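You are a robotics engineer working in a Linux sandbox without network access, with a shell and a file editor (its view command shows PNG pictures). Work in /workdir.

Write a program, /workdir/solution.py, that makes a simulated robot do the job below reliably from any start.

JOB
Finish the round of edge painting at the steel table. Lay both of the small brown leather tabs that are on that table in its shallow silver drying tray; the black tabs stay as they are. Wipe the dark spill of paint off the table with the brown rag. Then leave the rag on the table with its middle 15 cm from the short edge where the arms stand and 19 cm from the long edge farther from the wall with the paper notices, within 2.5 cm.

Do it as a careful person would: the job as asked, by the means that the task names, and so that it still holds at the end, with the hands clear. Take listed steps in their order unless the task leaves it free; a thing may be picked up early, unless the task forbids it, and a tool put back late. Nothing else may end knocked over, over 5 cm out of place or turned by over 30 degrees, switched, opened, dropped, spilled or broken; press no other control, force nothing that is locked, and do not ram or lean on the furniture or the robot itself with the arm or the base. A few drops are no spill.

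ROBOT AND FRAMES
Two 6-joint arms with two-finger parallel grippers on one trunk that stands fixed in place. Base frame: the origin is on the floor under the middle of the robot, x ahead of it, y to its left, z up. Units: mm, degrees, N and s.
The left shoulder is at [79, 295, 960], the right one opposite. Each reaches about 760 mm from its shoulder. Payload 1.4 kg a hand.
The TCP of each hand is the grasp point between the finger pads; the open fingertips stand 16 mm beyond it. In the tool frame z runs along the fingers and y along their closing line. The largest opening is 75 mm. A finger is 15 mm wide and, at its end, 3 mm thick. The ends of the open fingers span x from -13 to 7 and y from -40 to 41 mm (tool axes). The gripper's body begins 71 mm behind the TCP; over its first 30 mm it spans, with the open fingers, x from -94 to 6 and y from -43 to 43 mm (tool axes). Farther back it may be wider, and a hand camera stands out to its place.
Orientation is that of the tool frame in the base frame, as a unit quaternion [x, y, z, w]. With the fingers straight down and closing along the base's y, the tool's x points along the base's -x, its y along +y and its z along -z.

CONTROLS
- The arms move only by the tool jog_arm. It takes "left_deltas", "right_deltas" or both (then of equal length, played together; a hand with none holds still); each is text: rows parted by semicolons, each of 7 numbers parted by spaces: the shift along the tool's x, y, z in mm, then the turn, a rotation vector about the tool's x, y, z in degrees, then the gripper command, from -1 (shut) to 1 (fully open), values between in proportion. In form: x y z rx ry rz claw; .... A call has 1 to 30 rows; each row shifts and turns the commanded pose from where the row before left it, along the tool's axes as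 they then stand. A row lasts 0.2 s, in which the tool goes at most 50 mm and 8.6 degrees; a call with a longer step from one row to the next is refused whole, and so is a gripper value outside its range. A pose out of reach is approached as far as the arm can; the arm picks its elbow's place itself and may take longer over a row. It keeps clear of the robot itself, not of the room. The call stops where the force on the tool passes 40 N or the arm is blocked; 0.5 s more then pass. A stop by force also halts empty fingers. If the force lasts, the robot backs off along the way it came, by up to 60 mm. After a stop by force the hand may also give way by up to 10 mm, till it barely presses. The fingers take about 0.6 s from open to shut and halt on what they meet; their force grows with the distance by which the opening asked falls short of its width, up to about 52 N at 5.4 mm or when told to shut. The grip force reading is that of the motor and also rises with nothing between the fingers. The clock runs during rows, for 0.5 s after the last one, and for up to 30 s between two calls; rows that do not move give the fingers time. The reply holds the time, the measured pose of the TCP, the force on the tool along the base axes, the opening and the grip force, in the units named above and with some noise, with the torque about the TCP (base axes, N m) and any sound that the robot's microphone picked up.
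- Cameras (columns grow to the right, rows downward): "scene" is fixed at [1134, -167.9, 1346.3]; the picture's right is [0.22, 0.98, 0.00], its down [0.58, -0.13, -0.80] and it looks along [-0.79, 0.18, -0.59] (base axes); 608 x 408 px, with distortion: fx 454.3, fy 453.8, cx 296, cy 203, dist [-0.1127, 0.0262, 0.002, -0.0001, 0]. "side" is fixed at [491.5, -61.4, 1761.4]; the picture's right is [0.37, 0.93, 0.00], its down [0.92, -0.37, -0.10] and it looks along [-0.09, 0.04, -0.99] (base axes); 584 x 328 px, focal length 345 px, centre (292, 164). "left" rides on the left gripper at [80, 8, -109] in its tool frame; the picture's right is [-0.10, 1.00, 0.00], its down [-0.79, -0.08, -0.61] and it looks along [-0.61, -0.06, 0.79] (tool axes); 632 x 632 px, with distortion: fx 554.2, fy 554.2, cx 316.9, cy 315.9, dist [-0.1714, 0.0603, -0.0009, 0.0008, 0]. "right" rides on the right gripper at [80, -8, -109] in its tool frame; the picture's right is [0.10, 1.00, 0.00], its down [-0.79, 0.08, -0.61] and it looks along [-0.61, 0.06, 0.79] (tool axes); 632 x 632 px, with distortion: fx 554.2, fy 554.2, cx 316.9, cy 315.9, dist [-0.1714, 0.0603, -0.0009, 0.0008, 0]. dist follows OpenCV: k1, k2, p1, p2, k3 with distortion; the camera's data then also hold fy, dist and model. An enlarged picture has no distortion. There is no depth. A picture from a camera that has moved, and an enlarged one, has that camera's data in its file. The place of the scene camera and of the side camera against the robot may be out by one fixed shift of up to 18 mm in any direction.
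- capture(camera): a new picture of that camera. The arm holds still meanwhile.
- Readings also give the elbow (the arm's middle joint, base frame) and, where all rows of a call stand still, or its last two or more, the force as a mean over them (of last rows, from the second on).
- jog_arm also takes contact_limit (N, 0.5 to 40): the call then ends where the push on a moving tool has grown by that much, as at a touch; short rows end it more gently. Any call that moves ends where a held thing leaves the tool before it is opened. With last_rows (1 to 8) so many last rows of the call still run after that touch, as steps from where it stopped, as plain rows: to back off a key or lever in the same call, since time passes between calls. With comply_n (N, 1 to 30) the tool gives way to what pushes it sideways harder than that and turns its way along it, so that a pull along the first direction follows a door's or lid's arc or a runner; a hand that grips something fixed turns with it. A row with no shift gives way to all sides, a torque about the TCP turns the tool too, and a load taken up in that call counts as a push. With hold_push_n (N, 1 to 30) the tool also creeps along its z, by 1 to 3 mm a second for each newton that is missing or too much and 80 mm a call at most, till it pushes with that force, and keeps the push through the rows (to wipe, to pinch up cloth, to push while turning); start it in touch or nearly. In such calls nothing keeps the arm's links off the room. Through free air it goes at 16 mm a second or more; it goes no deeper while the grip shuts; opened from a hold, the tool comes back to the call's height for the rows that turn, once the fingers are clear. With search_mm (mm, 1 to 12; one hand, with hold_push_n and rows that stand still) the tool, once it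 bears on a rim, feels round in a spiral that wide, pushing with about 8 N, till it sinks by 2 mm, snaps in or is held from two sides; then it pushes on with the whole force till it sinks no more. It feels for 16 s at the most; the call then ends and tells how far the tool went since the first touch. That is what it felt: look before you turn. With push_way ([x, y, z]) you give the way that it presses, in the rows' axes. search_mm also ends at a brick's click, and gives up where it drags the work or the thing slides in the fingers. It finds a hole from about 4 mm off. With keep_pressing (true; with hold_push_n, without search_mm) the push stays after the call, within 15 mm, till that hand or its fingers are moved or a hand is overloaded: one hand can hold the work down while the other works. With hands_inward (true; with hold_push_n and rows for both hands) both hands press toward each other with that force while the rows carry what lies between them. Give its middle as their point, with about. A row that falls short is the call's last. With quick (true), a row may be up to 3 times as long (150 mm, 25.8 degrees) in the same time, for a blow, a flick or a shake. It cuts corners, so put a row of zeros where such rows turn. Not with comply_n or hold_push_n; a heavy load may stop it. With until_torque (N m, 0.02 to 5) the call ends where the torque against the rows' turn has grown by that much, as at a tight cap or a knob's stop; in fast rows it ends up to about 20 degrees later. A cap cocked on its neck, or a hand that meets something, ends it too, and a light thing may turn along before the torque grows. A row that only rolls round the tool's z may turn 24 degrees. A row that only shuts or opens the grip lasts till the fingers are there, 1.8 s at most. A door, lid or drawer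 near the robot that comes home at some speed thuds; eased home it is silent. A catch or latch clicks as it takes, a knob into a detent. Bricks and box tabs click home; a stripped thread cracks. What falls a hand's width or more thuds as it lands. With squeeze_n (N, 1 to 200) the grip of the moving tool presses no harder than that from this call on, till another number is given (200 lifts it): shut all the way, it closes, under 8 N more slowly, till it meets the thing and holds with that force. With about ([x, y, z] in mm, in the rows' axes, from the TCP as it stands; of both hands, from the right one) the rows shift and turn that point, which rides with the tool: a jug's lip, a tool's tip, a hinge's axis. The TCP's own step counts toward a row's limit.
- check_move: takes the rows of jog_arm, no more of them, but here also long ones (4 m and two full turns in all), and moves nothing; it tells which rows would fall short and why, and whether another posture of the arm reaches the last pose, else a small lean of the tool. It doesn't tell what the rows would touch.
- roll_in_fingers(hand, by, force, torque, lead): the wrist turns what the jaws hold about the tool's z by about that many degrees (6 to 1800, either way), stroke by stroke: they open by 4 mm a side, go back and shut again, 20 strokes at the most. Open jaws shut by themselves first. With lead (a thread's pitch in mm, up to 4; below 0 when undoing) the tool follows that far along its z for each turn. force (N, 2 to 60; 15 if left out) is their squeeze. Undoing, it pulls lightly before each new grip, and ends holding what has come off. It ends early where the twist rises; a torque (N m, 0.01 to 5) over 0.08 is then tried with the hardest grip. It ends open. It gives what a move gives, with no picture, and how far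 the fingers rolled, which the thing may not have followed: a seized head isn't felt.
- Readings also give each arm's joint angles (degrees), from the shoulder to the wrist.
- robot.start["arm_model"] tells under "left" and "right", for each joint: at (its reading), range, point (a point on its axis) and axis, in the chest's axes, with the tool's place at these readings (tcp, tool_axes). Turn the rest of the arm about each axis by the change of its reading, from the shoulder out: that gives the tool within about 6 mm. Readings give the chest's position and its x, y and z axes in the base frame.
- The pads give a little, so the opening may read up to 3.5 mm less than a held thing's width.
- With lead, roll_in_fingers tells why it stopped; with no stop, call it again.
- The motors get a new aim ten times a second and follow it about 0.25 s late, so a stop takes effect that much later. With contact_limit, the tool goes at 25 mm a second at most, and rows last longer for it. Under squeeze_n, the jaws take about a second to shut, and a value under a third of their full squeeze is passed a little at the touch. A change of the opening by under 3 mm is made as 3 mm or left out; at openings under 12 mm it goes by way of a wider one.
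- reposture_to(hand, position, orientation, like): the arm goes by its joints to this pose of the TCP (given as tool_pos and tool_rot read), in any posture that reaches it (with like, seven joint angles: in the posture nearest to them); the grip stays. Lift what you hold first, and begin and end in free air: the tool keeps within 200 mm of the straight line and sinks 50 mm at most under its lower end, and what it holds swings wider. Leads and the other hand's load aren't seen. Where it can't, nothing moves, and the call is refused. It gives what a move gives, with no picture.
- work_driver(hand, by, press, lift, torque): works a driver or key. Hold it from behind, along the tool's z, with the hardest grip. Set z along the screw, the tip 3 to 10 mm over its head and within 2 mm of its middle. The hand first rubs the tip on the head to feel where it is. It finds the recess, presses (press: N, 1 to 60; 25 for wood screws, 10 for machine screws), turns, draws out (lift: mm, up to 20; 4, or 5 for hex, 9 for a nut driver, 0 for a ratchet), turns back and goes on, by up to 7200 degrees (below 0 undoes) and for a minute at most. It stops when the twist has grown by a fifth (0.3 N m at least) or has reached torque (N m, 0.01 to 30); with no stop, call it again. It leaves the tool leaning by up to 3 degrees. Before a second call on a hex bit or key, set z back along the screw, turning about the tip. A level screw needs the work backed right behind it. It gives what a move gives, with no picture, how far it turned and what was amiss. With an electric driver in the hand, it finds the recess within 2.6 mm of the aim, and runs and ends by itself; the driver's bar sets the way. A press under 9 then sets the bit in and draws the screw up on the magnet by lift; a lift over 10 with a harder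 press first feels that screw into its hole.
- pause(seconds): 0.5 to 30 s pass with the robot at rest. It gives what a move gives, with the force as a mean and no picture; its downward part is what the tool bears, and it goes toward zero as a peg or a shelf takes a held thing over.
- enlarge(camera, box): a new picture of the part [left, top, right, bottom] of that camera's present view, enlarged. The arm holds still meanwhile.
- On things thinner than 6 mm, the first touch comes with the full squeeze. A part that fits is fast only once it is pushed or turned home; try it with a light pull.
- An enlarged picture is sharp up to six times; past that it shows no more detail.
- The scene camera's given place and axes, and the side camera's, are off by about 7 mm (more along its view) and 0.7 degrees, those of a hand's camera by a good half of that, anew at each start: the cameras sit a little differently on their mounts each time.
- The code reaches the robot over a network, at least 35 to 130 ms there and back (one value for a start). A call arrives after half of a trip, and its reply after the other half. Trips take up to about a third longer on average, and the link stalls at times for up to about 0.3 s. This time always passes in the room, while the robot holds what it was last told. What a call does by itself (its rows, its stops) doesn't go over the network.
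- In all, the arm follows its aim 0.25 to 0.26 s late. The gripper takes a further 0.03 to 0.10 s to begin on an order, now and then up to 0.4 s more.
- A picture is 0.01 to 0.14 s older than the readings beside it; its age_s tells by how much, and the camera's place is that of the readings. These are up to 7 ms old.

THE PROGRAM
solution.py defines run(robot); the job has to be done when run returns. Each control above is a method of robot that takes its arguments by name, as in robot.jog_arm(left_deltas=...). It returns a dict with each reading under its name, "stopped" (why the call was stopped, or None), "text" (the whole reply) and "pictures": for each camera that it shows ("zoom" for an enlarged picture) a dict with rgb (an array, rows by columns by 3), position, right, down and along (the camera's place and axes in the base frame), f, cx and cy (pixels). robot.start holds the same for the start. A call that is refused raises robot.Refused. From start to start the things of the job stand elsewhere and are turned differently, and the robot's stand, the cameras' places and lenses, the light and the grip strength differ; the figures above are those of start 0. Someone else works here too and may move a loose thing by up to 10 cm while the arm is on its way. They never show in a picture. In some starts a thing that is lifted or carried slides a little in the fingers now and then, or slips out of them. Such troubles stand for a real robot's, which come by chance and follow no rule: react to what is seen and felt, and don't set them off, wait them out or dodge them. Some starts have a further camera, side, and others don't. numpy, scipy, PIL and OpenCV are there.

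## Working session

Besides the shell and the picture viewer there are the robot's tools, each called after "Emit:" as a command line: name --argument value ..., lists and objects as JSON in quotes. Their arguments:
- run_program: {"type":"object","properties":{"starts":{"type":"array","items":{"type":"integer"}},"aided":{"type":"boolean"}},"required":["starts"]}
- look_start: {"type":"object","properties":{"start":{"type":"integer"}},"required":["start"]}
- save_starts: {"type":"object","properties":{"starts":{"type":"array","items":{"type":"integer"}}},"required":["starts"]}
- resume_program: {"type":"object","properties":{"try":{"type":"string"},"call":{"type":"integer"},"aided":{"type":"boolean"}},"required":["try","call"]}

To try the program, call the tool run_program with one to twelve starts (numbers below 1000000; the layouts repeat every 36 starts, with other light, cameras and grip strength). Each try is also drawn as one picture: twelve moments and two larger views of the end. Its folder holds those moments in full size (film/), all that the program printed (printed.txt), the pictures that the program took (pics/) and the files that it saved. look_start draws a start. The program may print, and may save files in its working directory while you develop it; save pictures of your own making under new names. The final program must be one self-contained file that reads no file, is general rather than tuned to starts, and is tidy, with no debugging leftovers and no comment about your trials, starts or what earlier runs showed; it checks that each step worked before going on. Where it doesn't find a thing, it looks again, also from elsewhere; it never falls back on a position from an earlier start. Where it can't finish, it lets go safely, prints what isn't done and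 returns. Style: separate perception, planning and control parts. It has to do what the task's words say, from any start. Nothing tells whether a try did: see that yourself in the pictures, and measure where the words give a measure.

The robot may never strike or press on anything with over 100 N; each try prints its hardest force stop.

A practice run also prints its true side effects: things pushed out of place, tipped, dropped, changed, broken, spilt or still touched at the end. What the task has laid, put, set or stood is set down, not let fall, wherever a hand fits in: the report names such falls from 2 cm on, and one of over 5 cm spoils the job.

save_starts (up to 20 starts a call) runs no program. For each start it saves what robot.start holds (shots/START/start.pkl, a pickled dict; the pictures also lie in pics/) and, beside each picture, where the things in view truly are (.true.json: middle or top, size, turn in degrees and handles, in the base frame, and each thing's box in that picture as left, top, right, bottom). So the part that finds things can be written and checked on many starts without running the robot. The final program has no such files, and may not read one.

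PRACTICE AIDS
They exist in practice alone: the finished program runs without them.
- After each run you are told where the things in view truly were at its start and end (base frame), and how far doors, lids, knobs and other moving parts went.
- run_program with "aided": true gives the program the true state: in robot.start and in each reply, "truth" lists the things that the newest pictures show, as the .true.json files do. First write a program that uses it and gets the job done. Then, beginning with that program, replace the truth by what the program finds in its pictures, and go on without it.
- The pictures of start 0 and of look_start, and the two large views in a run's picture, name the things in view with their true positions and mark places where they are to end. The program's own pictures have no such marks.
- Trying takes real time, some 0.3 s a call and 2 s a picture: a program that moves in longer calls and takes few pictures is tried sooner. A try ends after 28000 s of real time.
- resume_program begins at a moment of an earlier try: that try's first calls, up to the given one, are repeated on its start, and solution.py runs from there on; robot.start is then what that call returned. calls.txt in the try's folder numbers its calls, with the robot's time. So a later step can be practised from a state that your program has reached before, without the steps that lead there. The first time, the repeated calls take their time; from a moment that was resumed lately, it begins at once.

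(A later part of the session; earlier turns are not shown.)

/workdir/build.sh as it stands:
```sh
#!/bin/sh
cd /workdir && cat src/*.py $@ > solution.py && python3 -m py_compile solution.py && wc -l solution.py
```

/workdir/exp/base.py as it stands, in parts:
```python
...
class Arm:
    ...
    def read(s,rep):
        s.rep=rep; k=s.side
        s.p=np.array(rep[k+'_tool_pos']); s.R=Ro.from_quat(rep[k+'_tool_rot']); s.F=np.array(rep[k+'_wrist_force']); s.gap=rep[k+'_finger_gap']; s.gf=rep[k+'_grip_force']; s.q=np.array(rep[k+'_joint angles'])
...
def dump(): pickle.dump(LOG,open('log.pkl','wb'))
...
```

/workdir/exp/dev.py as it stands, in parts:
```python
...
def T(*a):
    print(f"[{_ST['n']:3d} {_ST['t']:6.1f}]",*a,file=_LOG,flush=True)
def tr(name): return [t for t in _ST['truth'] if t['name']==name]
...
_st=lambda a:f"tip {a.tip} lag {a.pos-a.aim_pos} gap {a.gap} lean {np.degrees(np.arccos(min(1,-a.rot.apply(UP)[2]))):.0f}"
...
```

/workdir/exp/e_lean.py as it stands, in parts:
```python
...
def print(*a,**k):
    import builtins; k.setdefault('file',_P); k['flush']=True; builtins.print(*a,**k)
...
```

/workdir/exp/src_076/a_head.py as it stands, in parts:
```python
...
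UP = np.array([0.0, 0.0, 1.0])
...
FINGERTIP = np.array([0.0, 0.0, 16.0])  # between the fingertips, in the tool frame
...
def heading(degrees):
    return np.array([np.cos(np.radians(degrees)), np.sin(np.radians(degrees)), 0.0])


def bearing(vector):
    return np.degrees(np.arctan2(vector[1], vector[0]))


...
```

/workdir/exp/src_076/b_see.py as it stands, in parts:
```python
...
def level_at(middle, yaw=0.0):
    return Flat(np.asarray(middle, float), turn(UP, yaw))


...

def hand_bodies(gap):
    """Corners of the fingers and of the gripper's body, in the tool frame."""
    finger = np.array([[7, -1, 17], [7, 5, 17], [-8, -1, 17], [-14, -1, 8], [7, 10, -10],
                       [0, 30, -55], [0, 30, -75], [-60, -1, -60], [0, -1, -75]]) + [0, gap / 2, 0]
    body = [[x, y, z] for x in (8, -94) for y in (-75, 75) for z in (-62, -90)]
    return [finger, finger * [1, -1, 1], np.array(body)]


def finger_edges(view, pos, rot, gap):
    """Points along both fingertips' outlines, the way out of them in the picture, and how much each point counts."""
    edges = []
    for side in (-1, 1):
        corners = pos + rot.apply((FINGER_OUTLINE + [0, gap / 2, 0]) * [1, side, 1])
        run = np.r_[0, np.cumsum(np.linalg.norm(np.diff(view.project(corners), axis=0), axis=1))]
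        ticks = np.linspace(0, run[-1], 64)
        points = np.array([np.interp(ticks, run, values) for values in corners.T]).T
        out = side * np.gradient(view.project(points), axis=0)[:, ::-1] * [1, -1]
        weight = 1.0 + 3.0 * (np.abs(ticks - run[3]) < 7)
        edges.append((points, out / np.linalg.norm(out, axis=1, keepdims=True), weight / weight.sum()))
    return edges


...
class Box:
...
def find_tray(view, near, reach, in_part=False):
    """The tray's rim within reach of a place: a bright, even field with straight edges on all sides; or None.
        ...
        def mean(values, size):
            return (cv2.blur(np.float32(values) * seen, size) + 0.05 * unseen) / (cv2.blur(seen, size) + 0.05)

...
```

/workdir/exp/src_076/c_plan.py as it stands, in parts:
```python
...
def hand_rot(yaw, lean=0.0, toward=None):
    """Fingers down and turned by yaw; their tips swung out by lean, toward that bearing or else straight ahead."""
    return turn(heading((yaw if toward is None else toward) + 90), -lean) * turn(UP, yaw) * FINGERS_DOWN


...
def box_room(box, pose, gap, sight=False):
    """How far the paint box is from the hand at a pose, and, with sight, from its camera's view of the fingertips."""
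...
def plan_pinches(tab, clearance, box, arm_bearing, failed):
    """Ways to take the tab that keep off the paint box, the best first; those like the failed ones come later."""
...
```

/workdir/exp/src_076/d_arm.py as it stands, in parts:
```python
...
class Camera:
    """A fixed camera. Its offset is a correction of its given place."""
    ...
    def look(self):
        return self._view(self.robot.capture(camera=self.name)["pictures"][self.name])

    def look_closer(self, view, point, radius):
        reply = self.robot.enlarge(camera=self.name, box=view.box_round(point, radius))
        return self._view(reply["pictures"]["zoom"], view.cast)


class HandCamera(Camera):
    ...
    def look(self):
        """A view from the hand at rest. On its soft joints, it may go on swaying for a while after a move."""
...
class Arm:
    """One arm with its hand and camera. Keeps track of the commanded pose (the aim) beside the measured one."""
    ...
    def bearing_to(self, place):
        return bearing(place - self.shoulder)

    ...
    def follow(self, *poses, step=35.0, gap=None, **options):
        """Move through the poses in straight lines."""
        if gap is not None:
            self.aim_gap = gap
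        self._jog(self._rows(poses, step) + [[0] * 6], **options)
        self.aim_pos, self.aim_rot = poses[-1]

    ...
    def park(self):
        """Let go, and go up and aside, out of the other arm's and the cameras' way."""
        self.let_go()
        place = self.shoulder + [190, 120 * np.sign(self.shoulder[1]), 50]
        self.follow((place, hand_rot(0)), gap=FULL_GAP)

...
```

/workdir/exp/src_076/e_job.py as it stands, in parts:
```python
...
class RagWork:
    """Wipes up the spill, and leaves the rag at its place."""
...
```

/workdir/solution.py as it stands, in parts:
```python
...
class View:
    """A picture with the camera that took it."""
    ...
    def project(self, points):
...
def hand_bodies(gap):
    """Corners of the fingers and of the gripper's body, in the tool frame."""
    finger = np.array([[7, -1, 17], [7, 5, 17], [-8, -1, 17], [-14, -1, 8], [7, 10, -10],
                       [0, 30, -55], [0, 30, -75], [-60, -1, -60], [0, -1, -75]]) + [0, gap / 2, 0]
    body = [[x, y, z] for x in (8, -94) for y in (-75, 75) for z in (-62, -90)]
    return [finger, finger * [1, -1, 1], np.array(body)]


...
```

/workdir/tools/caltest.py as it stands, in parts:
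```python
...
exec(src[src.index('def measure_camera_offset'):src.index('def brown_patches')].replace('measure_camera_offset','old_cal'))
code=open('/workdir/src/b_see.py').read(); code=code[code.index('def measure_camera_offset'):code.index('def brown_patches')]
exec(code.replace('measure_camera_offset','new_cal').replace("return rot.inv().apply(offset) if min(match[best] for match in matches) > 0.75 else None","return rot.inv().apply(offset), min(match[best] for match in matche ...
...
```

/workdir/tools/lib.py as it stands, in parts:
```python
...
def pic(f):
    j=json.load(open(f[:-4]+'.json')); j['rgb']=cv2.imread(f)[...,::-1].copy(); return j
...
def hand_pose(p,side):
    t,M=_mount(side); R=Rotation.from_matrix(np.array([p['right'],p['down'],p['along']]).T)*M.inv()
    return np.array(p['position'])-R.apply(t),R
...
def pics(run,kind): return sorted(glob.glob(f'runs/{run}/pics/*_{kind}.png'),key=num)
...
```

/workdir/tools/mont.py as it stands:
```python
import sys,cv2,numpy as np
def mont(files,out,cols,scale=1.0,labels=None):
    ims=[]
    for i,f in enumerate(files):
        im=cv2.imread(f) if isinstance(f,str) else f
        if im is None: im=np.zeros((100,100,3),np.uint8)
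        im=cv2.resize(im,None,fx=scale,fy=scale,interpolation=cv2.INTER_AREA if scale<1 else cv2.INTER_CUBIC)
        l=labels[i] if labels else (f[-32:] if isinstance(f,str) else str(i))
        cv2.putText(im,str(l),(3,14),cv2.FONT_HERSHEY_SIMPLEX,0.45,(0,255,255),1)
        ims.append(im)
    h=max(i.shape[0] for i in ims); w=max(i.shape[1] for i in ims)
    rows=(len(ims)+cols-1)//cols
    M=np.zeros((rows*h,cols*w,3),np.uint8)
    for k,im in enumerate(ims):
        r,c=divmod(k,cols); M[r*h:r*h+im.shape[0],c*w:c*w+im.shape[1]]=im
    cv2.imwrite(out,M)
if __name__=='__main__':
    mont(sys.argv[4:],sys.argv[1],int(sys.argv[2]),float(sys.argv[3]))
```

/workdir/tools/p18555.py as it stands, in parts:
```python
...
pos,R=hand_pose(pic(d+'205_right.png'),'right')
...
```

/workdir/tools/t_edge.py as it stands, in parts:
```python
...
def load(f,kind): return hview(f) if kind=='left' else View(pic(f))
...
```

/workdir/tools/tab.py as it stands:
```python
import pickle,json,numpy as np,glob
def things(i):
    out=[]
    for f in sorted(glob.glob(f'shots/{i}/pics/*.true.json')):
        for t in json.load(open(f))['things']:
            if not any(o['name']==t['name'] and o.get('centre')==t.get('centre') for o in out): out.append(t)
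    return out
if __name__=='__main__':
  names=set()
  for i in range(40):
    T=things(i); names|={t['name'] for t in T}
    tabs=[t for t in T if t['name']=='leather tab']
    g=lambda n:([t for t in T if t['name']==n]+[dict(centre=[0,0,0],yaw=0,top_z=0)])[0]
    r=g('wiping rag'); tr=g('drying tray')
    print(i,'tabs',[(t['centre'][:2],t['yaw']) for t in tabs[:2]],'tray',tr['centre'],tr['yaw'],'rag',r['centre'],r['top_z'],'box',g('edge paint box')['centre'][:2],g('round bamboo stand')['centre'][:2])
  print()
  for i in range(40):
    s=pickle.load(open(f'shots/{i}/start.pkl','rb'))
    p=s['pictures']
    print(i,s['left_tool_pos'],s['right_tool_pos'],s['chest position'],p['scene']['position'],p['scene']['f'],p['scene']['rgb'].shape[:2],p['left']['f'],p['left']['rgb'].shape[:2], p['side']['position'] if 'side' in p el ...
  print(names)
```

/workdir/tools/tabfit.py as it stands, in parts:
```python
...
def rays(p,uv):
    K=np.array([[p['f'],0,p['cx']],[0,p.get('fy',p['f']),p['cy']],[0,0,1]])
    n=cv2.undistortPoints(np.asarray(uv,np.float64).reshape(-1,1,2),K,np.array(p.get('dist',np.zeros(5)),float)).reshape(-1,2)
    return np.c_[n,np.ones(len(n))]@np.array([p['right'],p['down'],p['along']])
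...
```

```bash
cd /workdir; cat > exp/e_finger.py <<'EOF'

import pickle
def run(robot):
    arm = Arm(robot, "right"); cam = Camera(robot, "scene"); out = []
    Arm(robot, "left").park()
    for yaw, lean, toward in ((0, 0, 0), (-45, 0, 0), (-100, 0, 0), (-140, 0, 0), (45, 0, 0), (80, 0, 0), (0, 70, 0), (0, 90, 0)):
        pose = (np.array([560., -230, 1020 + lean]), hand_rot(yaw, lean, toward))
        try: arm.follow(pose, gap=22)
        except Trouble as e: print(yaw, e)
        v = cam.look(); z = cam.look_closer(v, arm.pos + arm.rot.apply([-25, 0, -35]), 85)
        out.append((z, arm.pos, arm.rot, arm.gap))
    pickle.dump([(z.__dict__, p, r.as_quat(), g) for z, p, r, g in out], open("fingers.pkl", "wb"))
EOF
./build.sh exp/e_finger.py
```

```text
1374 solution.py
```

Emit:
run_program --starts '[0]'

```text
start 0: the program ran to its end; ended at 14 s after 25 calls; force stops 0; side effects: none; picture: runs/077_start0/film.png
truly, at the start (base frame, mm): leather tab middle [392.0, -85.0, 751.0], turned -90.0 degrees; drying tray middle [600.0, -245.0, 758.0], turned 0.0 degrees; leather tab middle [410.0, -10.0, 751.0], turned 156.0 degrees; wiping rag middle [436.0, 143.0, 760.0], its own corners [[357.0, 187.0, 759.0], [362.0, 91.0, 762.0], [510.0, 70.0, 757.0], [502.0, 163.0, 760.0]], 39% lying open; pink paint box flap middle [364.0, -152.0, 807.0], turned to -0.0 degrees (shut 0.0, open 115.0); edge paint box middle [360.0, -194.0, 788.0], turned -95.0 degrees; pink box roller middle [358.0, -224.0, 794.0], turned to 0.0 degrees (shut 0.0, open 360.0); leather tab middle [340.0, -68.0, 751.0], turned -58.0 degrees; leather tab middle [324.0, 7.0, 751.0], turned -88.0 degrees; leather tab middle [347.0, 14.0, 751.0], turned -66.0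 degrees; round bamboo stand middle [374.0, -199.0, 759.0], turned -90.0 degrees; leather tab middle [370.0, 3.0, 751.0], turned -68.0 degrees; leather tab middle [419.0, -96.0, 754.0], turned -45.0 degrees; leather tab middle [425.0, -118.0, 755.0], turned -63.0 degrees; leather tab middle [423.0, -82.0, 753.0], turned -13.0 degrees; leather tab middle [432.0, -76.0, 759.0], turned 2.0 degrees
truly, at the end (base frame, mm): leather tab middle [392.0, -85.0, 751.0], turned -90.0 degrees; drying tray middle [600.0, -245.0, 758.0], turned 0.0 degrees; leather tab middle [410.0, -10.0, 751.0], turned 156.0 degrees; wiping rag middle [436.0, 143.0, 760.0], its own corners [[357.0, 187.0, 759.0], [362.0, 91.0, 762.0], [510.0, 70.0, 757.0], [502.0, 163.0, 760.0]], 39% lying open; leather tab middle [591.0, -157.0, 764.0], turned 36.0 degrees; leather tab middle [592.0, -163.0, 760.0], turned 22.0 degrees; leather tab middle [615.0, -165.0, 761.0], turned -21.0 degrees; leather tab middle [560.0, -157.0, 754.0], turned 63.0 degrees; leather tab middle [623.0, -155.0, 758.0], turned -54.0 degrees; leather tab middle [628.0, -147.0, 760.0], turned -24.0 degrees; leather tab middle [539.0, -155.0, 751.0], turned -28.0 degrees; leather tab middle [569.0, -115.0, 760.0], turned -20.0 degrees; leather tab middle [537.0, -123.0, 758.0], turned -58.0 degrees; leather tab middle [522.0, -143.0, 754.0], turned 49.0 degrees; leather tab middle [566.0, -120.0, 757.0], turned -64.0 degrees; leather tab middle [545.0, -134.0, 753.0], turned 8.0 degrees
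truly, parts that move: pink paint box flap turns from 0 (shut) to 115 (open) degrees: -0 at the start, -0 to -0 on the way, -0 at the end; pink box roller turns from 0 (shut) to 360 (open) degrees: 0 at the start, 0 to 0 on the way, 0 at the end
0 the right arm came to the end of its reach
-45 the right arm came to the end of its reach
-100 the right arm came to the end of its reach
-140 the right arm came to the end of its reach
45 the right arm came to the end of its reach
80 the right arm came to the end of its reach
```

```bash
cd /workdir; cp exp/final_076.py solution.py; cat > tools/fing.py <<'EOF'
exec(open('/workdir/tools/lib.py').read())
D=pickle.load(open(glob.glob('runs/077_*/fingers.pkl')[0],'rb')); ims=[]
for d,pos,q,gap in D:
    v=View.__new__(View); v.__dict__=d; R=Rotation.from_quat(q)
    im=np.uint8(255*(np.clip(v.rgb[...,::-1]/150,0,1))**0.8).copy(); k=400/im.shape[0]; im=cv2.resize(im,None,fx=k,fy=k,interpolation=cv2.INTER_AREA)
    for b in hand_bodies(gap)[:2]:
        for p in v.project(pos+R.apply(b)): cv2.circle(im,tuple(np.int32(p*k)),2,(0,255,0),-1)
    ims.append(im[:400,:400])
cv2.imwrite('view/a.png',np.vstack([np.hstack(ims[:4]),np.hstack(ims[4:])]))
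EOF
python3 tools/fing.py
```

```text
(no output)
```

View /workdir/view/a.png

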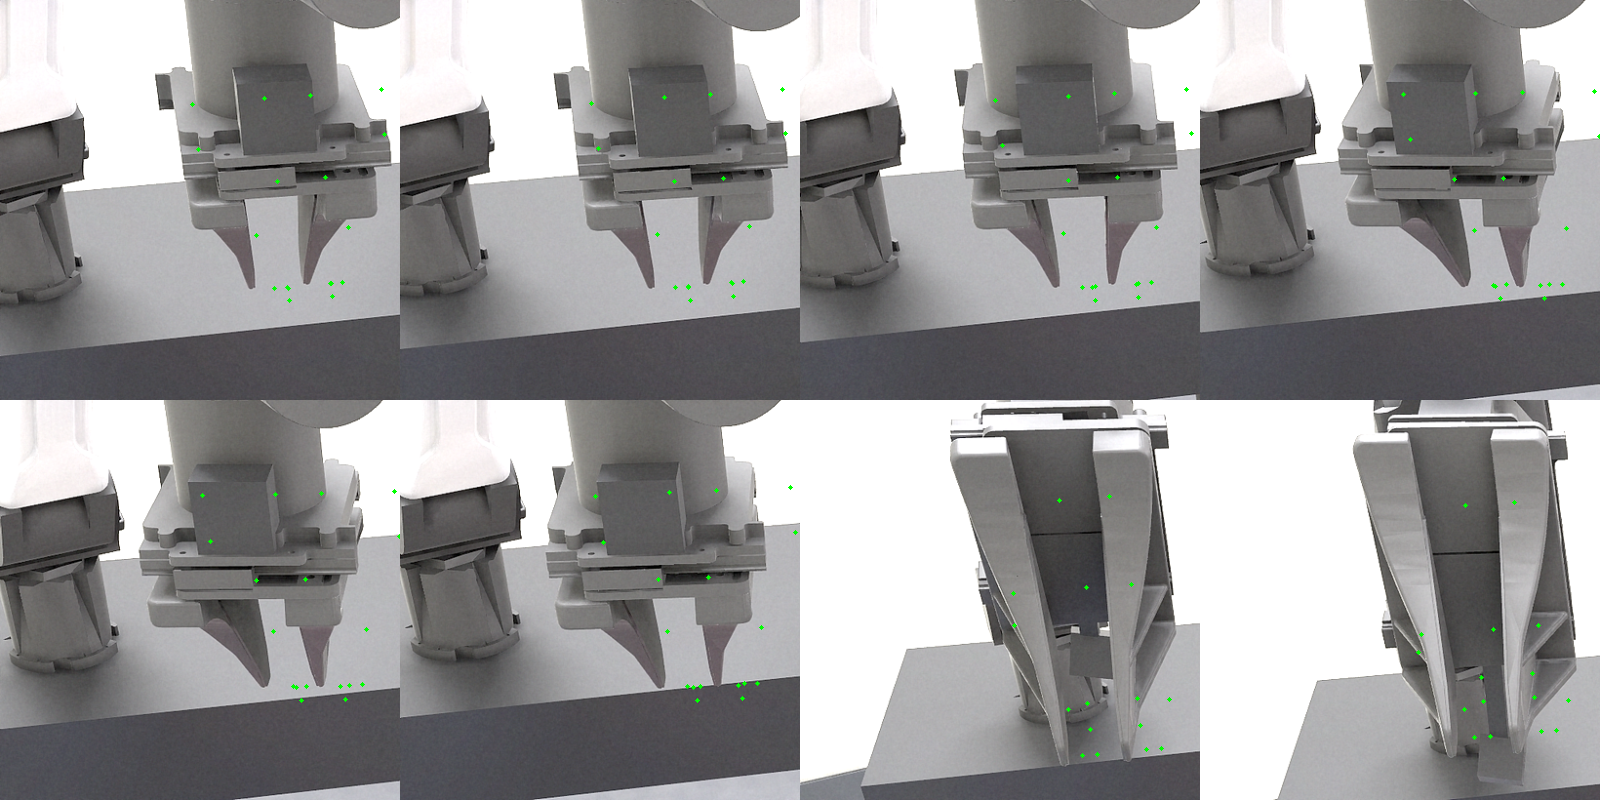

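```bash
cd /workdir; cat > exp/e_finger.py <<'EOF'

import pickle
def run(robot):
    arm = Arm(robot, "right"); cam = Camera(robot, "scene"); out = []
    Arm(robot, "left").park()
    for yaw, lean, toward in ((0, 0, 0), (-50, 0, 0), (-100, 0, 0), (-100, -30, -12), (-55, -30, -12), (-12, -30, -12), (35, -30, -12), (78, -30, -12)):
        pose = (np.array([400., -200, 900]), hand_rot(yaw, lean, toward))
        try: arm.follow(pose, gap=22)
        except Trouble as e: print(yaw, e)
        v = cam.look(); z = cam.look_closer(v, arm.pos + arm.rot.apply([-35, 0, -35]), 95)
        out.append((z, arm.pos, arm.rot, arm.gap))
    pickle.dump([(z.__dict__, p, r.as_quat(), g) for z, p, r, g in out], open("fingers.pkl", "wb"))
EOF
./build.sh exp/e_finger.py
```

```text
1374 solution.py
```

Emit:
run_program --starts '[0]'

```text
start 0: the program ran to its end; ended at 15 s after 25 calls; force stops 0; side effects: none; picture: runs/078_start0/film.png
truly, at the start (base frame, mm): leather tab middle [392.0, -85.0, 751.0], turned -90.0 degrees; drying tray middle [600.0, -245.0, 758.0], turned 0.0 degrees; leather tab middle [410.0, -10.0, 751.0], turned 156.0 degrees; wiping rag middle [436.0, 143.0, 760.0], its own corners [[357.0, 187.0, 759.0], [362.0, 91.0, 762.0], [510.0, 70.0, 757.0], [502.0, 163.0, 760.0]], 39% lying open; pink paint box flap middle [364.0, -152.0, 807.0], turned to -0.0 degrees (shut 0.0, open 115.0); edge paint box middle [360.0, -194.0, 788.0], turned -95.0 degrees; pink box roller middle [358.0, -224.0, 794.0], turned to 0.0 degrees (shut 0.0, open 360.0); leather tab middle [340.0, -68.0, 751.0], turned -58.0 degrees; leather tab middle [324.0, 7.0, 751.0], turned -88.0 degrees; leather tab middle [347.0, 14.0, 751.0], turned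 -66.0 degrees; round bamboo stand middle [374.0, -199.0, 759.0], turned -90.0 degrees; leather tab middle [370.0, 3.0, 751.0], turned -68.0 degrees; leather tab middle [419.0, -96.0, 754.0], turned -45.0 degrees; leather tab middle [425.0, -118.0, 755.0], turned -63.0 degrees; leather tab middle [423.0, -82.0, 753.0], turned -13.0 degrees; leather tab middle [432.0, -76.0, 759.0], turned 2.0 degrees
truly, at the end (base frame, mm): leather tab middle [392.0, -85.0, 751.0], turned -90.0 degrees; drying tray middle [600.0, -245.0, 758.0], turned 0.0 degrees; leather tab middle [410.0, -10.0, 751.0], turned 156.0 degrees; wiping rag middle [436.0, 143.0, 760.0], its own corners [[357.0, 187.0, 759.0], [362.0, 91.0, 762.0], [510.0, 70.0, 757.0], [502.0, 163.0, 760.0]], 39% lying open; pink paint box flap middle [364.0, -152.0, 807.0], turned to -0.0 degrees (shut 0.0, open 115.0); pink box roller middle [358.0, -224.0, 794.0], turned to 0.0 degrees (shut 0.0, open 360.0); edge paint box middle [360.0, -194.0, 788.0], turned -95.0 degrees; round bamboo stand middle [374.0, -199.0, 759.0], turned -90.0 degrees; leather tab middle [460.0, -144.0, 761.0], turned 11.0 degrees; leather tab middle [444.0, -136.0, 755.0], turned -35.0 degrees; leather tab middle [473.0, -146.0, 759.0], turned -12.0 degrees; leather tab middle [425.0, -118.0, 755.0], turned -63.0 degrees; leather tab middle [470.0, -153.0, 753.0], turned 18.0 degrees; leather tab middle [439.0, -123.0, 752.0], turned 10.0 degrees; leather tab middle [455.0, -137.0, 751.0], turned -1.0 degrees; leather tab middle [468.0, -135.0, 757.0], turned -88.0 degrees
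truly, parts that move: pink paint box flap turns from 0 (shut) to 115 (open) degrees: -0 at the start, -0 to -0 on the way, -0 at the end; pink box roller turns from 0 (shut) to 360 (open) degrees: 0 at the start, 0 to 0 on the way, 0 at the end
-100 the right arm came to the end of its reach
-55 the right arm came to the end of its reach
-12 the right arm came to the end of its reach
35 the right arm came to the end of its reach
78 the right arm came to the end of its reach
```

```bash
cd /workdir; cp exp/final_076.py solution.py; sed -i 's/077_/078_/' tools/fing.py; python3 tools/fing.py
```

```text
(no output)
```

View /workdir/view/a.png

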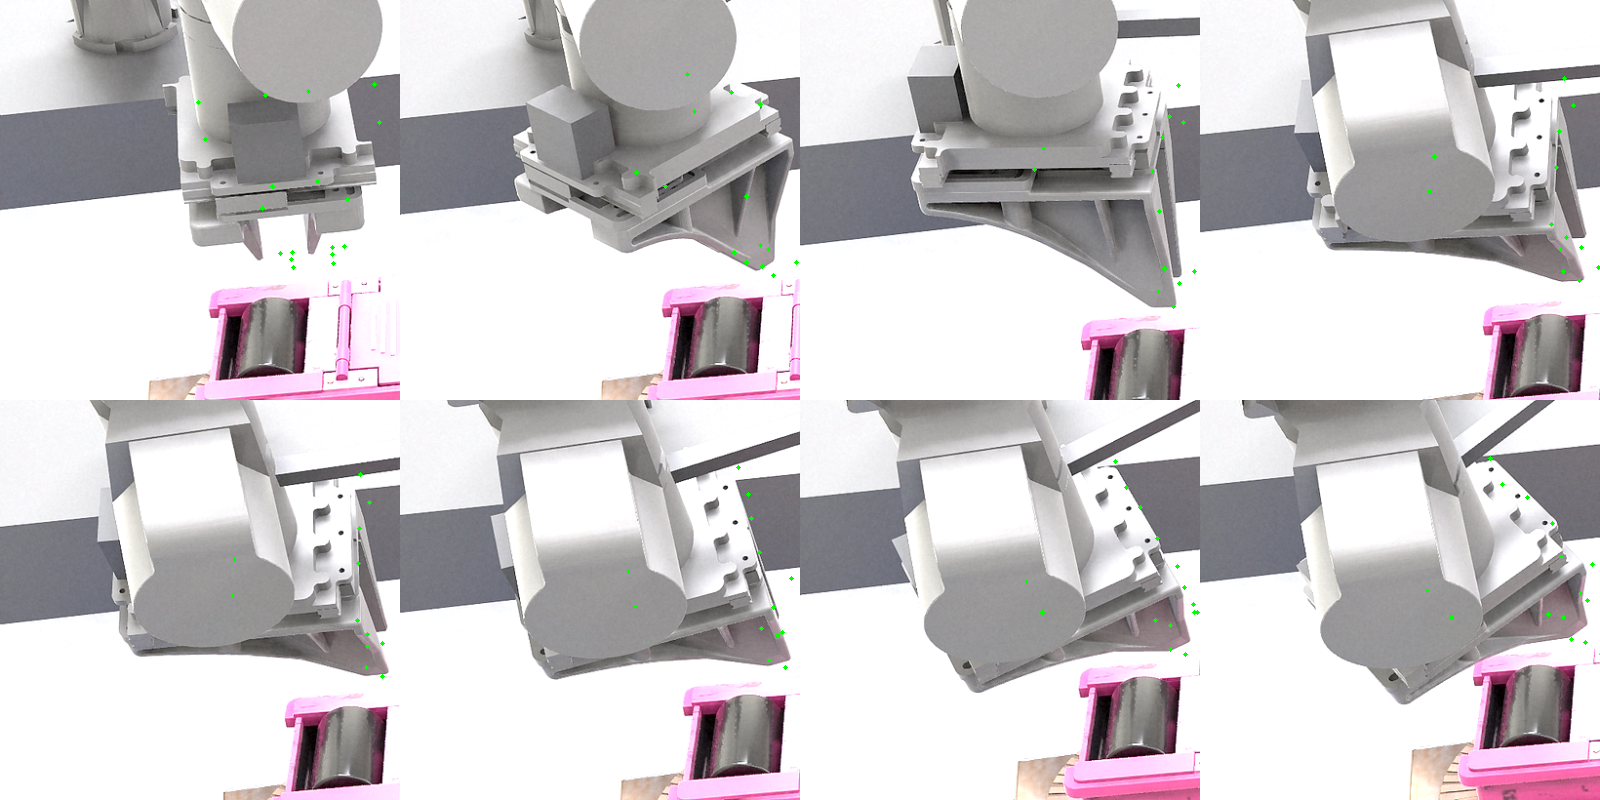

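```bash
cd /workdir; cat > tools/fing.py <<'EOF'
exec(open('/workdir/tools/lib.py').read())
D=pickle.load(open(glob.glob('runs/078_*/fingers.pkl')[0],'rb'))[:3]+pickle.load(open(glob.glob('runs/077_*/fingers.pkl')[0],'rb'))[5:]; ims=[]
# fingertip corner (tool point, pixel in the 400 px picture) for registration
reg=[([-6,11,15.4],(310,254)),([-6,-11-2,15.4],(360,270)),([-6,-11-2,15.4],(348,305)),([-6,12,15.4],(323,286)),([4.9,12,15],(327,358)),([4.9,12,15],(321,355))]
F=np.array(eval(sys.argv[1]),float)
for (d,pos,q,gap),(tp,px) in zip(D,reg):
    v=View.__new__(View); v.__dict__=d; R=Rotation.from_quat(q)
    im=np.uint8(255*(np.clip(v.rgb[...,::-1]/170,0,1))**0.9).copy(); k0=400/im.shape[0]; k=530/im.shape[0]; im=cv2.resize(im,None,fx=k,fy=k,interpolation=cv2.INTER_AREA)
    cands=[np.array(px)/k0-v.project(pos+R.apply(np.array(tp)*[1,s,1])) for s in(1,-1)]
    sh=cands[0] if np.linalg.norm(cands[0]*k0-[-20,-5])<np.linalg.norm(cands[1]*k0-[-20,-5]) else cands[1]; print(sh*k0)
    for s in(1,-1):
        b=(F+[0,gap/2,0])*[1,s,1]; P=(v.project(pos+R.apply(b))+sh)*k
        cv2.polylines(im,[cv2.convexHull(np.int32(P))],True,(0,255,0) if s>0 else (0,0,255),1)
        for p in P: cv2.circle(im,tuple(np.int32(p)),2,(0,255,0) if s>0 else (0,0,255),-1)
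    ims.append(im[:530,:530])
cv2.imwrite('view/a.png',np.vstack([np.hstack(ims[:3]),np.hstack(ims[3:])]))
EOF
python3 tools/fing.py "[[5,0,16],[5,3,16],[-6,0,16],[-12,0,9],[5,7.5,-10],[3,24,-58],[3,24,-70],[3,0,-70],[-94,0,-58],[-94,21,-58],[-94,21,-70],[-94,0,-70]]"
```

```text
[-25.49  -4.31]
[-20.85  -3.37]
[-28.7   -2.01]
[-23.63  -6.61]
[-23.6   15.86]
[-24.52  30.95]
```

View /workdir/view/a.png

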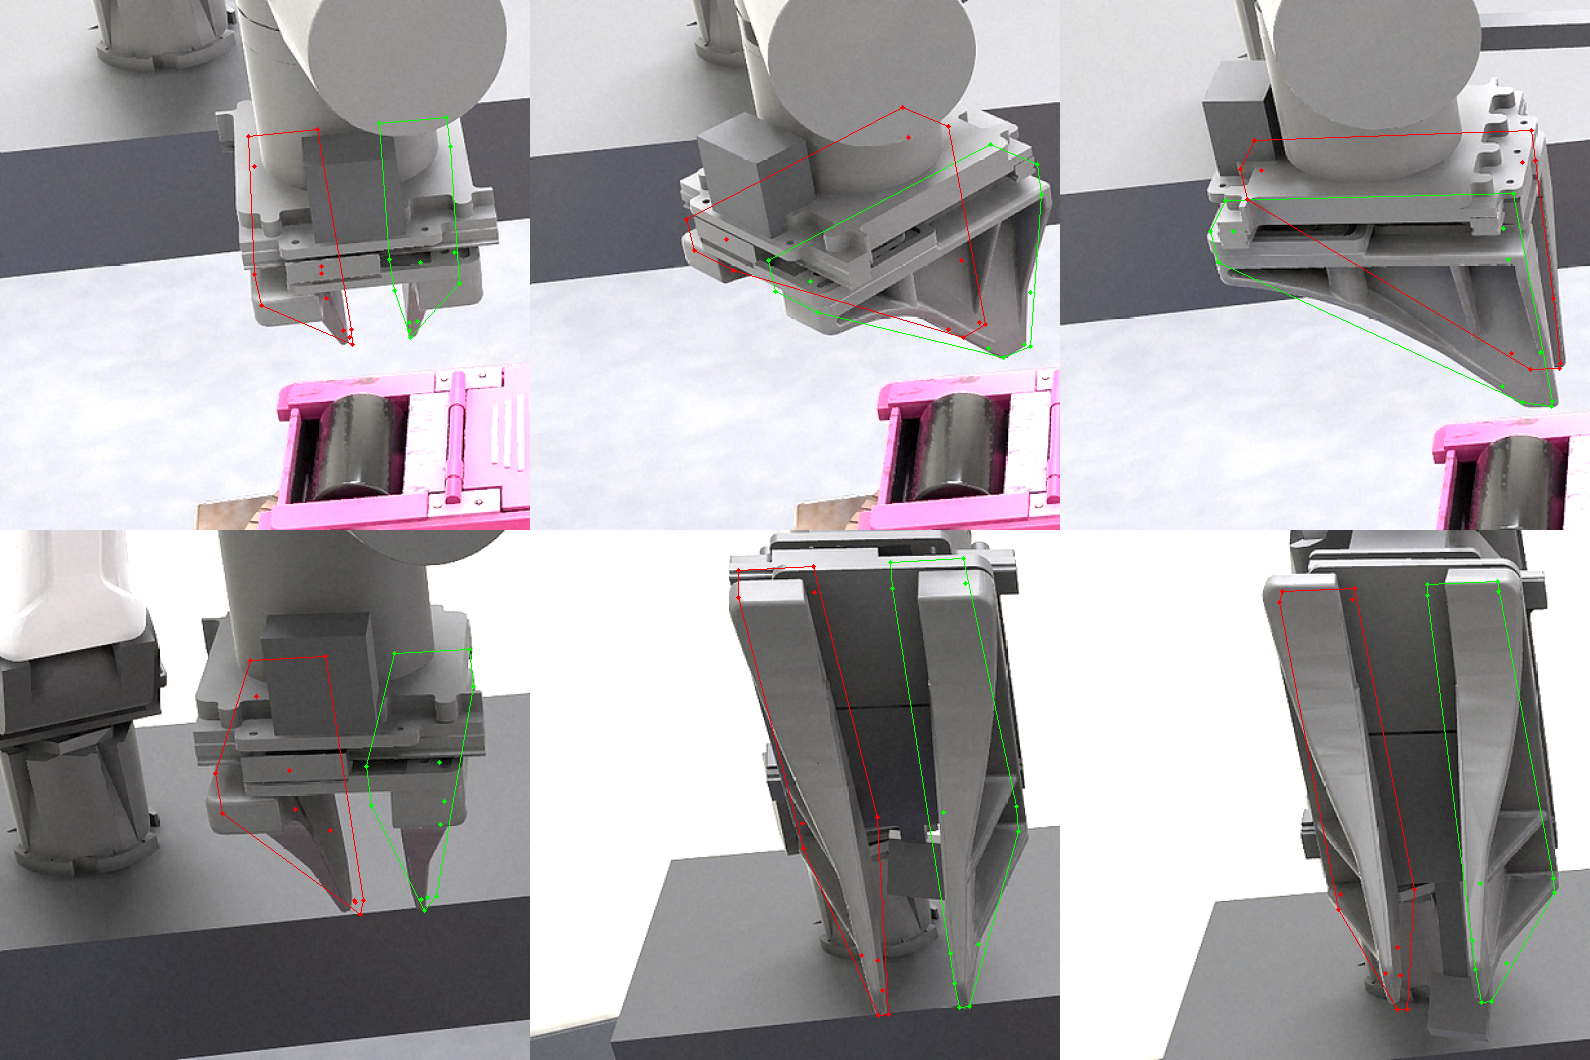

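```bash
cd /workdir; python3 - <<'EOF'
p='src/b_see.py'; s=open(p).read()
old=s[s.index('def hand_bodies(gap):'):s.index('def finger_edges')]
new='''def hand_bodies(gap):
    """Corners of the fingers' blades and heels and of the gripper's body, in the tool frame."""
    blade = [[7, -1, 17], [7, 5, 17], [-8, -1, 17], [-14, -1, 8], [7, 10, -10],
             [0, 30, -55], [0, 30, -75], [-50, 22, -34], [-50, -1, -34], [0, -1, -75]]
    heel = [[x, y, z] for x, z in ((0, -55), (-55, -38), (-94, -51), (-94, -70)) for y in (0, 27)]
    body = [[x, y, z] for x in (8, -94) for y in (-75, 75) for z in (-62, -90)]
    fingers = [(np.array(part) + [0, gap / 2, 0]) * [1, side, 1] for part in (blade, heel) for side in (1, -1)]
    return fingers + [np.array(body)]


'''
open(p,'w').write(s.replace(old,new))
EOF
python3 - <<'EOF'
exec(open('/workdir/tools/lib.py').read())
new=hand_bodies
g={}; exec(open('exp/src_076/a_head.py').read()+open('exp/src_076/b_see.py').read(),g); old=g['hand_bodies']
ims=[]
for f,gap in(('169',75),('205',22),('296',14)):
    p=pic(f'runs/076_start18555/pics/{f}_right.png'); pos,R=hand_pose(p,'right'); im=p['rgb'][...,::-1].copy()
    for fn,col in((old,(0,255,0)),(new,(0,0,255))):
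        v=View(p,0,None,[pos+R.apply(b) for b in fn(gap)])
        cs,_=cv2.findContours(v.free,cv2.RETR_LIST,cv2.CHAIN_APPROX_NONE); cv2.drawContours(im,cs,-1,col,1); print(v.free.mean())
    ims.append(im[150:600,60:600])
cv2.imwrite('view/a.png',np.hstack(ims))
EOF
python3 tools/p18555.py 2>&1 | sed 's/np.float64//g' | head -12
```

```text
0.6143271310687389
0.6127373417721519
0.6304803917641404
0.6301749519307803
0.6345913114885435
0.6343985338887999
[ 319.69 -223.19  750.  ] 13382.000000000002 [ 317.54 -234.58  750.  ]
[ 329.71 -127.33  744.84] [-0.03 -0.04  1.  ] -41.87977928451147
180 -132 0 2.69 room [(12.5), (16.9), (11.3)]
180 -132 -6 2.58 room [(15.3), (21.5), (15.9)]
180 -132 -12 2.25 room [(18.3), (18.5), (18.5)]
180 -132 6 2.2 room [(6.7), (12.7), (6.4)]
180 -132 12 1.81 room [(6.5), (8.6), (1.9)]
180 -132 -18 1.71 room [(12.4), (12.4), (12.4)]
90 138 -6 1.35 room [(8.9), (23.8), (19.1)]
90 138 -12 1.02 room [(12.7), (23.6), (18.8)]
90 138 0 0.75 room [(5.6), (18.8), (14.0)]
90 138 -18 0.48 room [(19.3), (22.6), (17.7)]
```

```bash
cd /workdir; python3 tools/plantest.py 066 067 076; cat > tools/plancmp.py <<'EOF'
exec(open('/workdir/tools/lib.py').read())
res=pickle.load(open('view/plan.pkl','rb'))
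new=hand_bodies
g={}; exec(open('exp/src_076/a_head.py').read()+open('exp/src_076/b_see.py').read(),g); old=g['hand_bodies']
seen=set(); same=0
for run,n,k,rel,cl,tab,box,b in res:
    if (run,k) in seen: continue
    seen.add((run,k))
    true=level_at(tab.middle,bearing(tab.axes.apply([1,0,0])))
    out=[]
    for hand_bodies in (old,new):
        ps=plan_pinches(true,cl,box,b,[]); out.append(ps[0] if ps else None)
    d=lambda p:None if p is None else f"y{p.yaw:3d} l{p.lean:3d} m{p.merit:5.1f} box{box_room(box,p.pose(true,-3),p.gap-18,False):6.1f}"
    if out[1] is not None and (out[0].yaw,out[0].lean)==(out[1].yaw,out[1].lean) and box_room(box,out[1].pose(true,-3),out[1].gap-18)>16: same+=1
    else: print(run,n,k,rel[:2].round(),round(bearing(true.axes.apply([1,0,0]))),d(out[0]),'|',d(out[1]))
print(same)
EOF
python3 tools/plancmp.py
```

```text
142
066_start13334 14 0 [392. -85.] -88 y 90 l  0 m  1.4 box  10.2 | y 90 l  0 m  1.4 box  10.2
066_start13445 17 0 [392. -85.] 88 y270 l  0 m  1.4 box   9.9 | y270 l  0 m  1.4 box   9.9
066_start13556 20 0 [392. -85.] 88 y270 l -6 m -1.0 box   0.2 | y270 l -6 m -1.0 box   0.2
066_start13667 23 0 [392. -85.] -52 y  0 l  6 m -6.4 box -20.0 | y180 l -6 m -6.4 box  20.8
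066_start13778 26 0 [392. -85.] 87 y270 l -6 m  1.3 box   8.7 | y270 l -6 m  1.3 box   8.7
066_start13889 29 0 [392. -85.] -87 y 90 l  0 m -0.0 box  11.0 | y 90 l  0 m -0.0 box  11.0
066_start14000 32 0 [392. -85.] -87 y 90 l  0 m  1.4 box  11.9 | y 90 l  0 m  1.4 box  11.9
066_start14111 35 0 [392. -85.] -87 y 90 l  0 m  1.4 box  10.8 | y 90 l  0 m  1.4 box  10.8
066_start14222 2 0 [392. -85.] 90 y270 l-12 m  0.4 box   6.3 | y270 l-12 m  0.4 box   6.3
067_start15010 34 0 [392. -85.] 90 y270 l  0 m  1.4 box   8.3 | y270 l  0 m  1.4 box   8.3
067_start15232 4 0 [368. -76.] -71 y 90 l  0 m  1.4 box  15.6 | y 90 l  0 m  1.4 box  15.6
067_start15343 7 0 [372. -85.] -5 y  0 l  0 m  2.9 box  12.4 | y  0 l  0 m  2.9 box  12.4
067_start15565 13 0 [392. -85.] 88 y270 l -6 m  1.3 box   8.1 | y270 l -6 m  1.3 box   8.1
067_start15676 16 0 [392. -85.] 89 y270 l  0 m  1.4 box   9.4 | y270 l  0 m  1.4 box   9.4
067_start15787 19 0 [392. -85.] 89 y270 l-12 m  0.3 box   5.9 | y270 l-12 m  0.3 box   5.9
067_start15898 22 0 [392. -85.] 89 y270 l  0 m  1.4 box   8.2 | y270 l  0 m  1.4 box   8.2
067_start16009 25 0 [392. -85.] -90 y 90 l  0 m  1.4 box  11.0 | y 90 l  0 m  1.4 box  11.0
067_start16120 28 0 [392. -85.] -89 y 90 l -6 m  1.0 box   7.0 | y 90 l -6 m  1.0 box   7.0
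067_start16231 31 0 [392. -85.] 87 y270 l  0 m  1.4 box   8.4 | y270 l  0 m  1.4 box   8.4
076_start18000 0 0 [392. -85.] 88 y270 l -6 m -0.2 box   3.0 | y270 l -6 m -0.2 box   3.0
076_start18222 6 0 [392. -85.] 88 y270 l -6 m  1.0 box   6.9 | y270 l -6 m  1.0 box   6.9
076_start18444 12 0 [392. -85.] -88 y 90 l  0 m  0.4 box   9.4 | y 90 l  0 m  0.4 box   9.4
076_start18555 15 0 [374. -87.] -42 y  0 l  0 m  2.8 box -16.3 | y180 l  0 m  2.7 box  16.9
076_start18777 21 0 [392. -85.] 87 y270 l -6 m  0.3 box   4.8 | y270 l -6 m  0.3 box   4.8
076_start18888 24 0 [392. -85.] 89 y270 l-12 m  0.9 box   7.6 | y270 l-12 m  0.9 box   7.6
076_start18999 27 0 [392. -85.] 89 y270 l-12 m  0.8 box   7.6 | y270 l-12 m  0.8 box   7.6
076_start19110 30 0 [392. -85.] -88 y 90 l  0 m  0.3 box   7.8 | y 90 l  0 m  0.3 box   7.8
076_start19221 33 0 [392. -85.] -85 y 90 l  0 m  1.4 box  14.2 | y 90 l  0 m  1.4 box  14.2
44
```

```bash
cd /workdir; python3 - <<'EOF'
exec(open('/workdir/tools/lib.py').read())
run='076_start18888'
for f in pics(run,'right'):
    pos,R=hand_pose({**json.load(open(f[:-4]+'.json'))},'right')
    if pos[0]>540: print(f.split('/')[-1], np.round(pos+R.apply(FINGERTIP)), 'z', np.round(R.apply([0,0,1]),2))
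for f in sorted(glob.glob(f'runs/{run}/pics/*_scene.png'),key=num):
    t=find_tray(View(pic(f)),np.array([650,-295,766.]),40); print(f[-13:],None if t is None else t.middle)
EOF
awk '$1>205 && $1<300 {printf "%s:%s:%s ", $1,$2,substr($4,1,3)}' runs/076_start18888/calls.txt
```

```text
009_right.png [ 549. -295.  915.] z [ 0.32 -0.01 -0.95]
011_right.png [ 549. -295.  915.] z [ 0.32 -0.01 -0.95]
015_right.png [ 623. -294.  824.] z [ 0.42  0.   -0.91]
017_right.png [ 622. -294.  824.] z [ 0.42  0.   -0.91]
043_right.png [ 548. -296.  908.] z [ 0.34  0.05 -0.94]
045_right.png [ 549. -296.  908.] z [ 0.34  0.05 -0.94]
141_right.png [ 549. -300.  904.] z [ 0.23  0.05 -0.97]
143_right.png [ 549. -301.  905.] z [ 0.23  0.05 -0.97]
157_right.png [ 563. -282.  903.] z [ 0.32  0.06 -0.94]
159_right.png [ 563. -282.  903.] z [ 0.32  0.06 -0.94]
244_right.png [ 690. -301.  794.] z [ 0.63  0.03 -0.78]
246_right.png [ 690. -301.  794.] z [ 0.63  0.03 -0.78]
276_right.png [ 553. -306.  922.] z [ 0.25  0.04 -0.97]
278_right.png [ 553. -306.  922.] z [ 0.25  0.04 -0.97]
000_scene.png [ 664.98 -292.02  766.  ]
002_scene.png [ 664.98 -292.02  766.  ]
049_scene.png [ 664.98 -292.02  766.  ]
114_scene.png [ 666.98 -292.02  766.  ]
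242_scene.png None
280_scene.png [ 656.98 -292.02  766.  ]
366_scene.png [ 656.98 -292.02  766.  ]
407_scene.png [ 656.98 -292.02  766.  ]
206:159.2:che 207:159.2:che 208:159.3:che 209:159.3:che 210:159.4:che 211:159.4:che 212:159.5:che 213:159.6:che 214:159.6:che 215:159.7:che 216:159.7:che 217:162.5:jog 218:162.5:cap 219:163.1:cap 220:163.6:cap 221:164.7:pau 222:164.8:cap 223:166.4:jog 224:167.6:jog 225:168.7:jog 226:169.9:jog 227:171.1:jog 228:172.2:jog 229:173.4:jog 230:174.4:jog 231:175.4:jog 232:176.3:jog 233:177.3:jog 234:178.5:jog 235:179.6:jog 236:180.6:jog 237:181.6:jog 238:182.5:jog 239:184.3:jog 240:186.1:jog 241:187.5:jog 242:189.5:jog 243:190.8:jog 244:192.0:jog 245:192.1:che 246:192.1:che 247:192.2:che 248:193.9:jog 249:194.0:cap 250:195.1:pau 251:195.1:cap 252:198.3:jog 253:198.3:cap 254:198.4:che 255:201.2:jog 256:201.3:cap 257:202.4:pau 258:202.4:cap 259:202.5:cap 260:203.6:pau 261:203.7:cap 262:204.2:che 263:205.8:jog 264:205.8:cap 265:206.9:pau 266:207.0:cap 267:207.1:che 268:207.1:che 269:209.3:jog 270:209.4:cap 271:210.5:pau 272:210.5:cap 273:210.6:che 274:212.6:jog 275:212.6:cap 276:213.8:pau 277:213.8:cap 278:215.5:jog 279:216.7:jog 280:217.8:jog 281:219.0:jog 282:220.2:jog 283:221.3:jog 284:222.5:jog 285:223.7:jog 286:224.8:jog 287:226.0:jog 288:227.8:jog 289:230.7:jog 290:232.5:jog 291:232.5:che 292:235.7:jog 293:235.8:che 294:238.3:jog 295:238.4:che 296:240.9:jog 297:241.0:che 298:243.6:jog 299:243.6:che 
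```

```bash
cd /workdir; cat > exp/dev_down.py <<'EOF'

_set_down = Arm.set_down
def _logged_set_down(self):
    log = []; jog = self._jog; p0 = self.tip * [1, 1, 0] + 750 * UP; out = heading(self.bearing_to(self.pos)); side = np.cross(UP, out)
    def logged(rows, **k):
        jog(rows, **k); self.robot.capture(camera='scene'); tray = tr('drying tray')
        move = sum(np.array(r[:3]) for r in rows); aim = self.aim_pos + (self.hidden_tilt * (self.hidden_tilt.inv() * self.aim_rot)).apply(move) - self.pos
        q = self.tip - p0; log.append(f"({q@out:.0f},{q@side:.0f},{q[2]:.0f}|{aim@out:.0f},{aim[2]:.0f}|{tray[0]['centre'][0] if tray else ''}{' G' if k else ''})")
    self._jog = logged
    try: _set_down(self)
    finally: del self._jog
    T('DOWN', _st(self), ' '.join(log))
Arm.set_down = _logged_set_down
RagWork.wipe = RagWork.leave_rag = lambda self: None
EOF
./build.sh exp/dev.py exp/dev_down.py
```

```text
1434 solution.py
```

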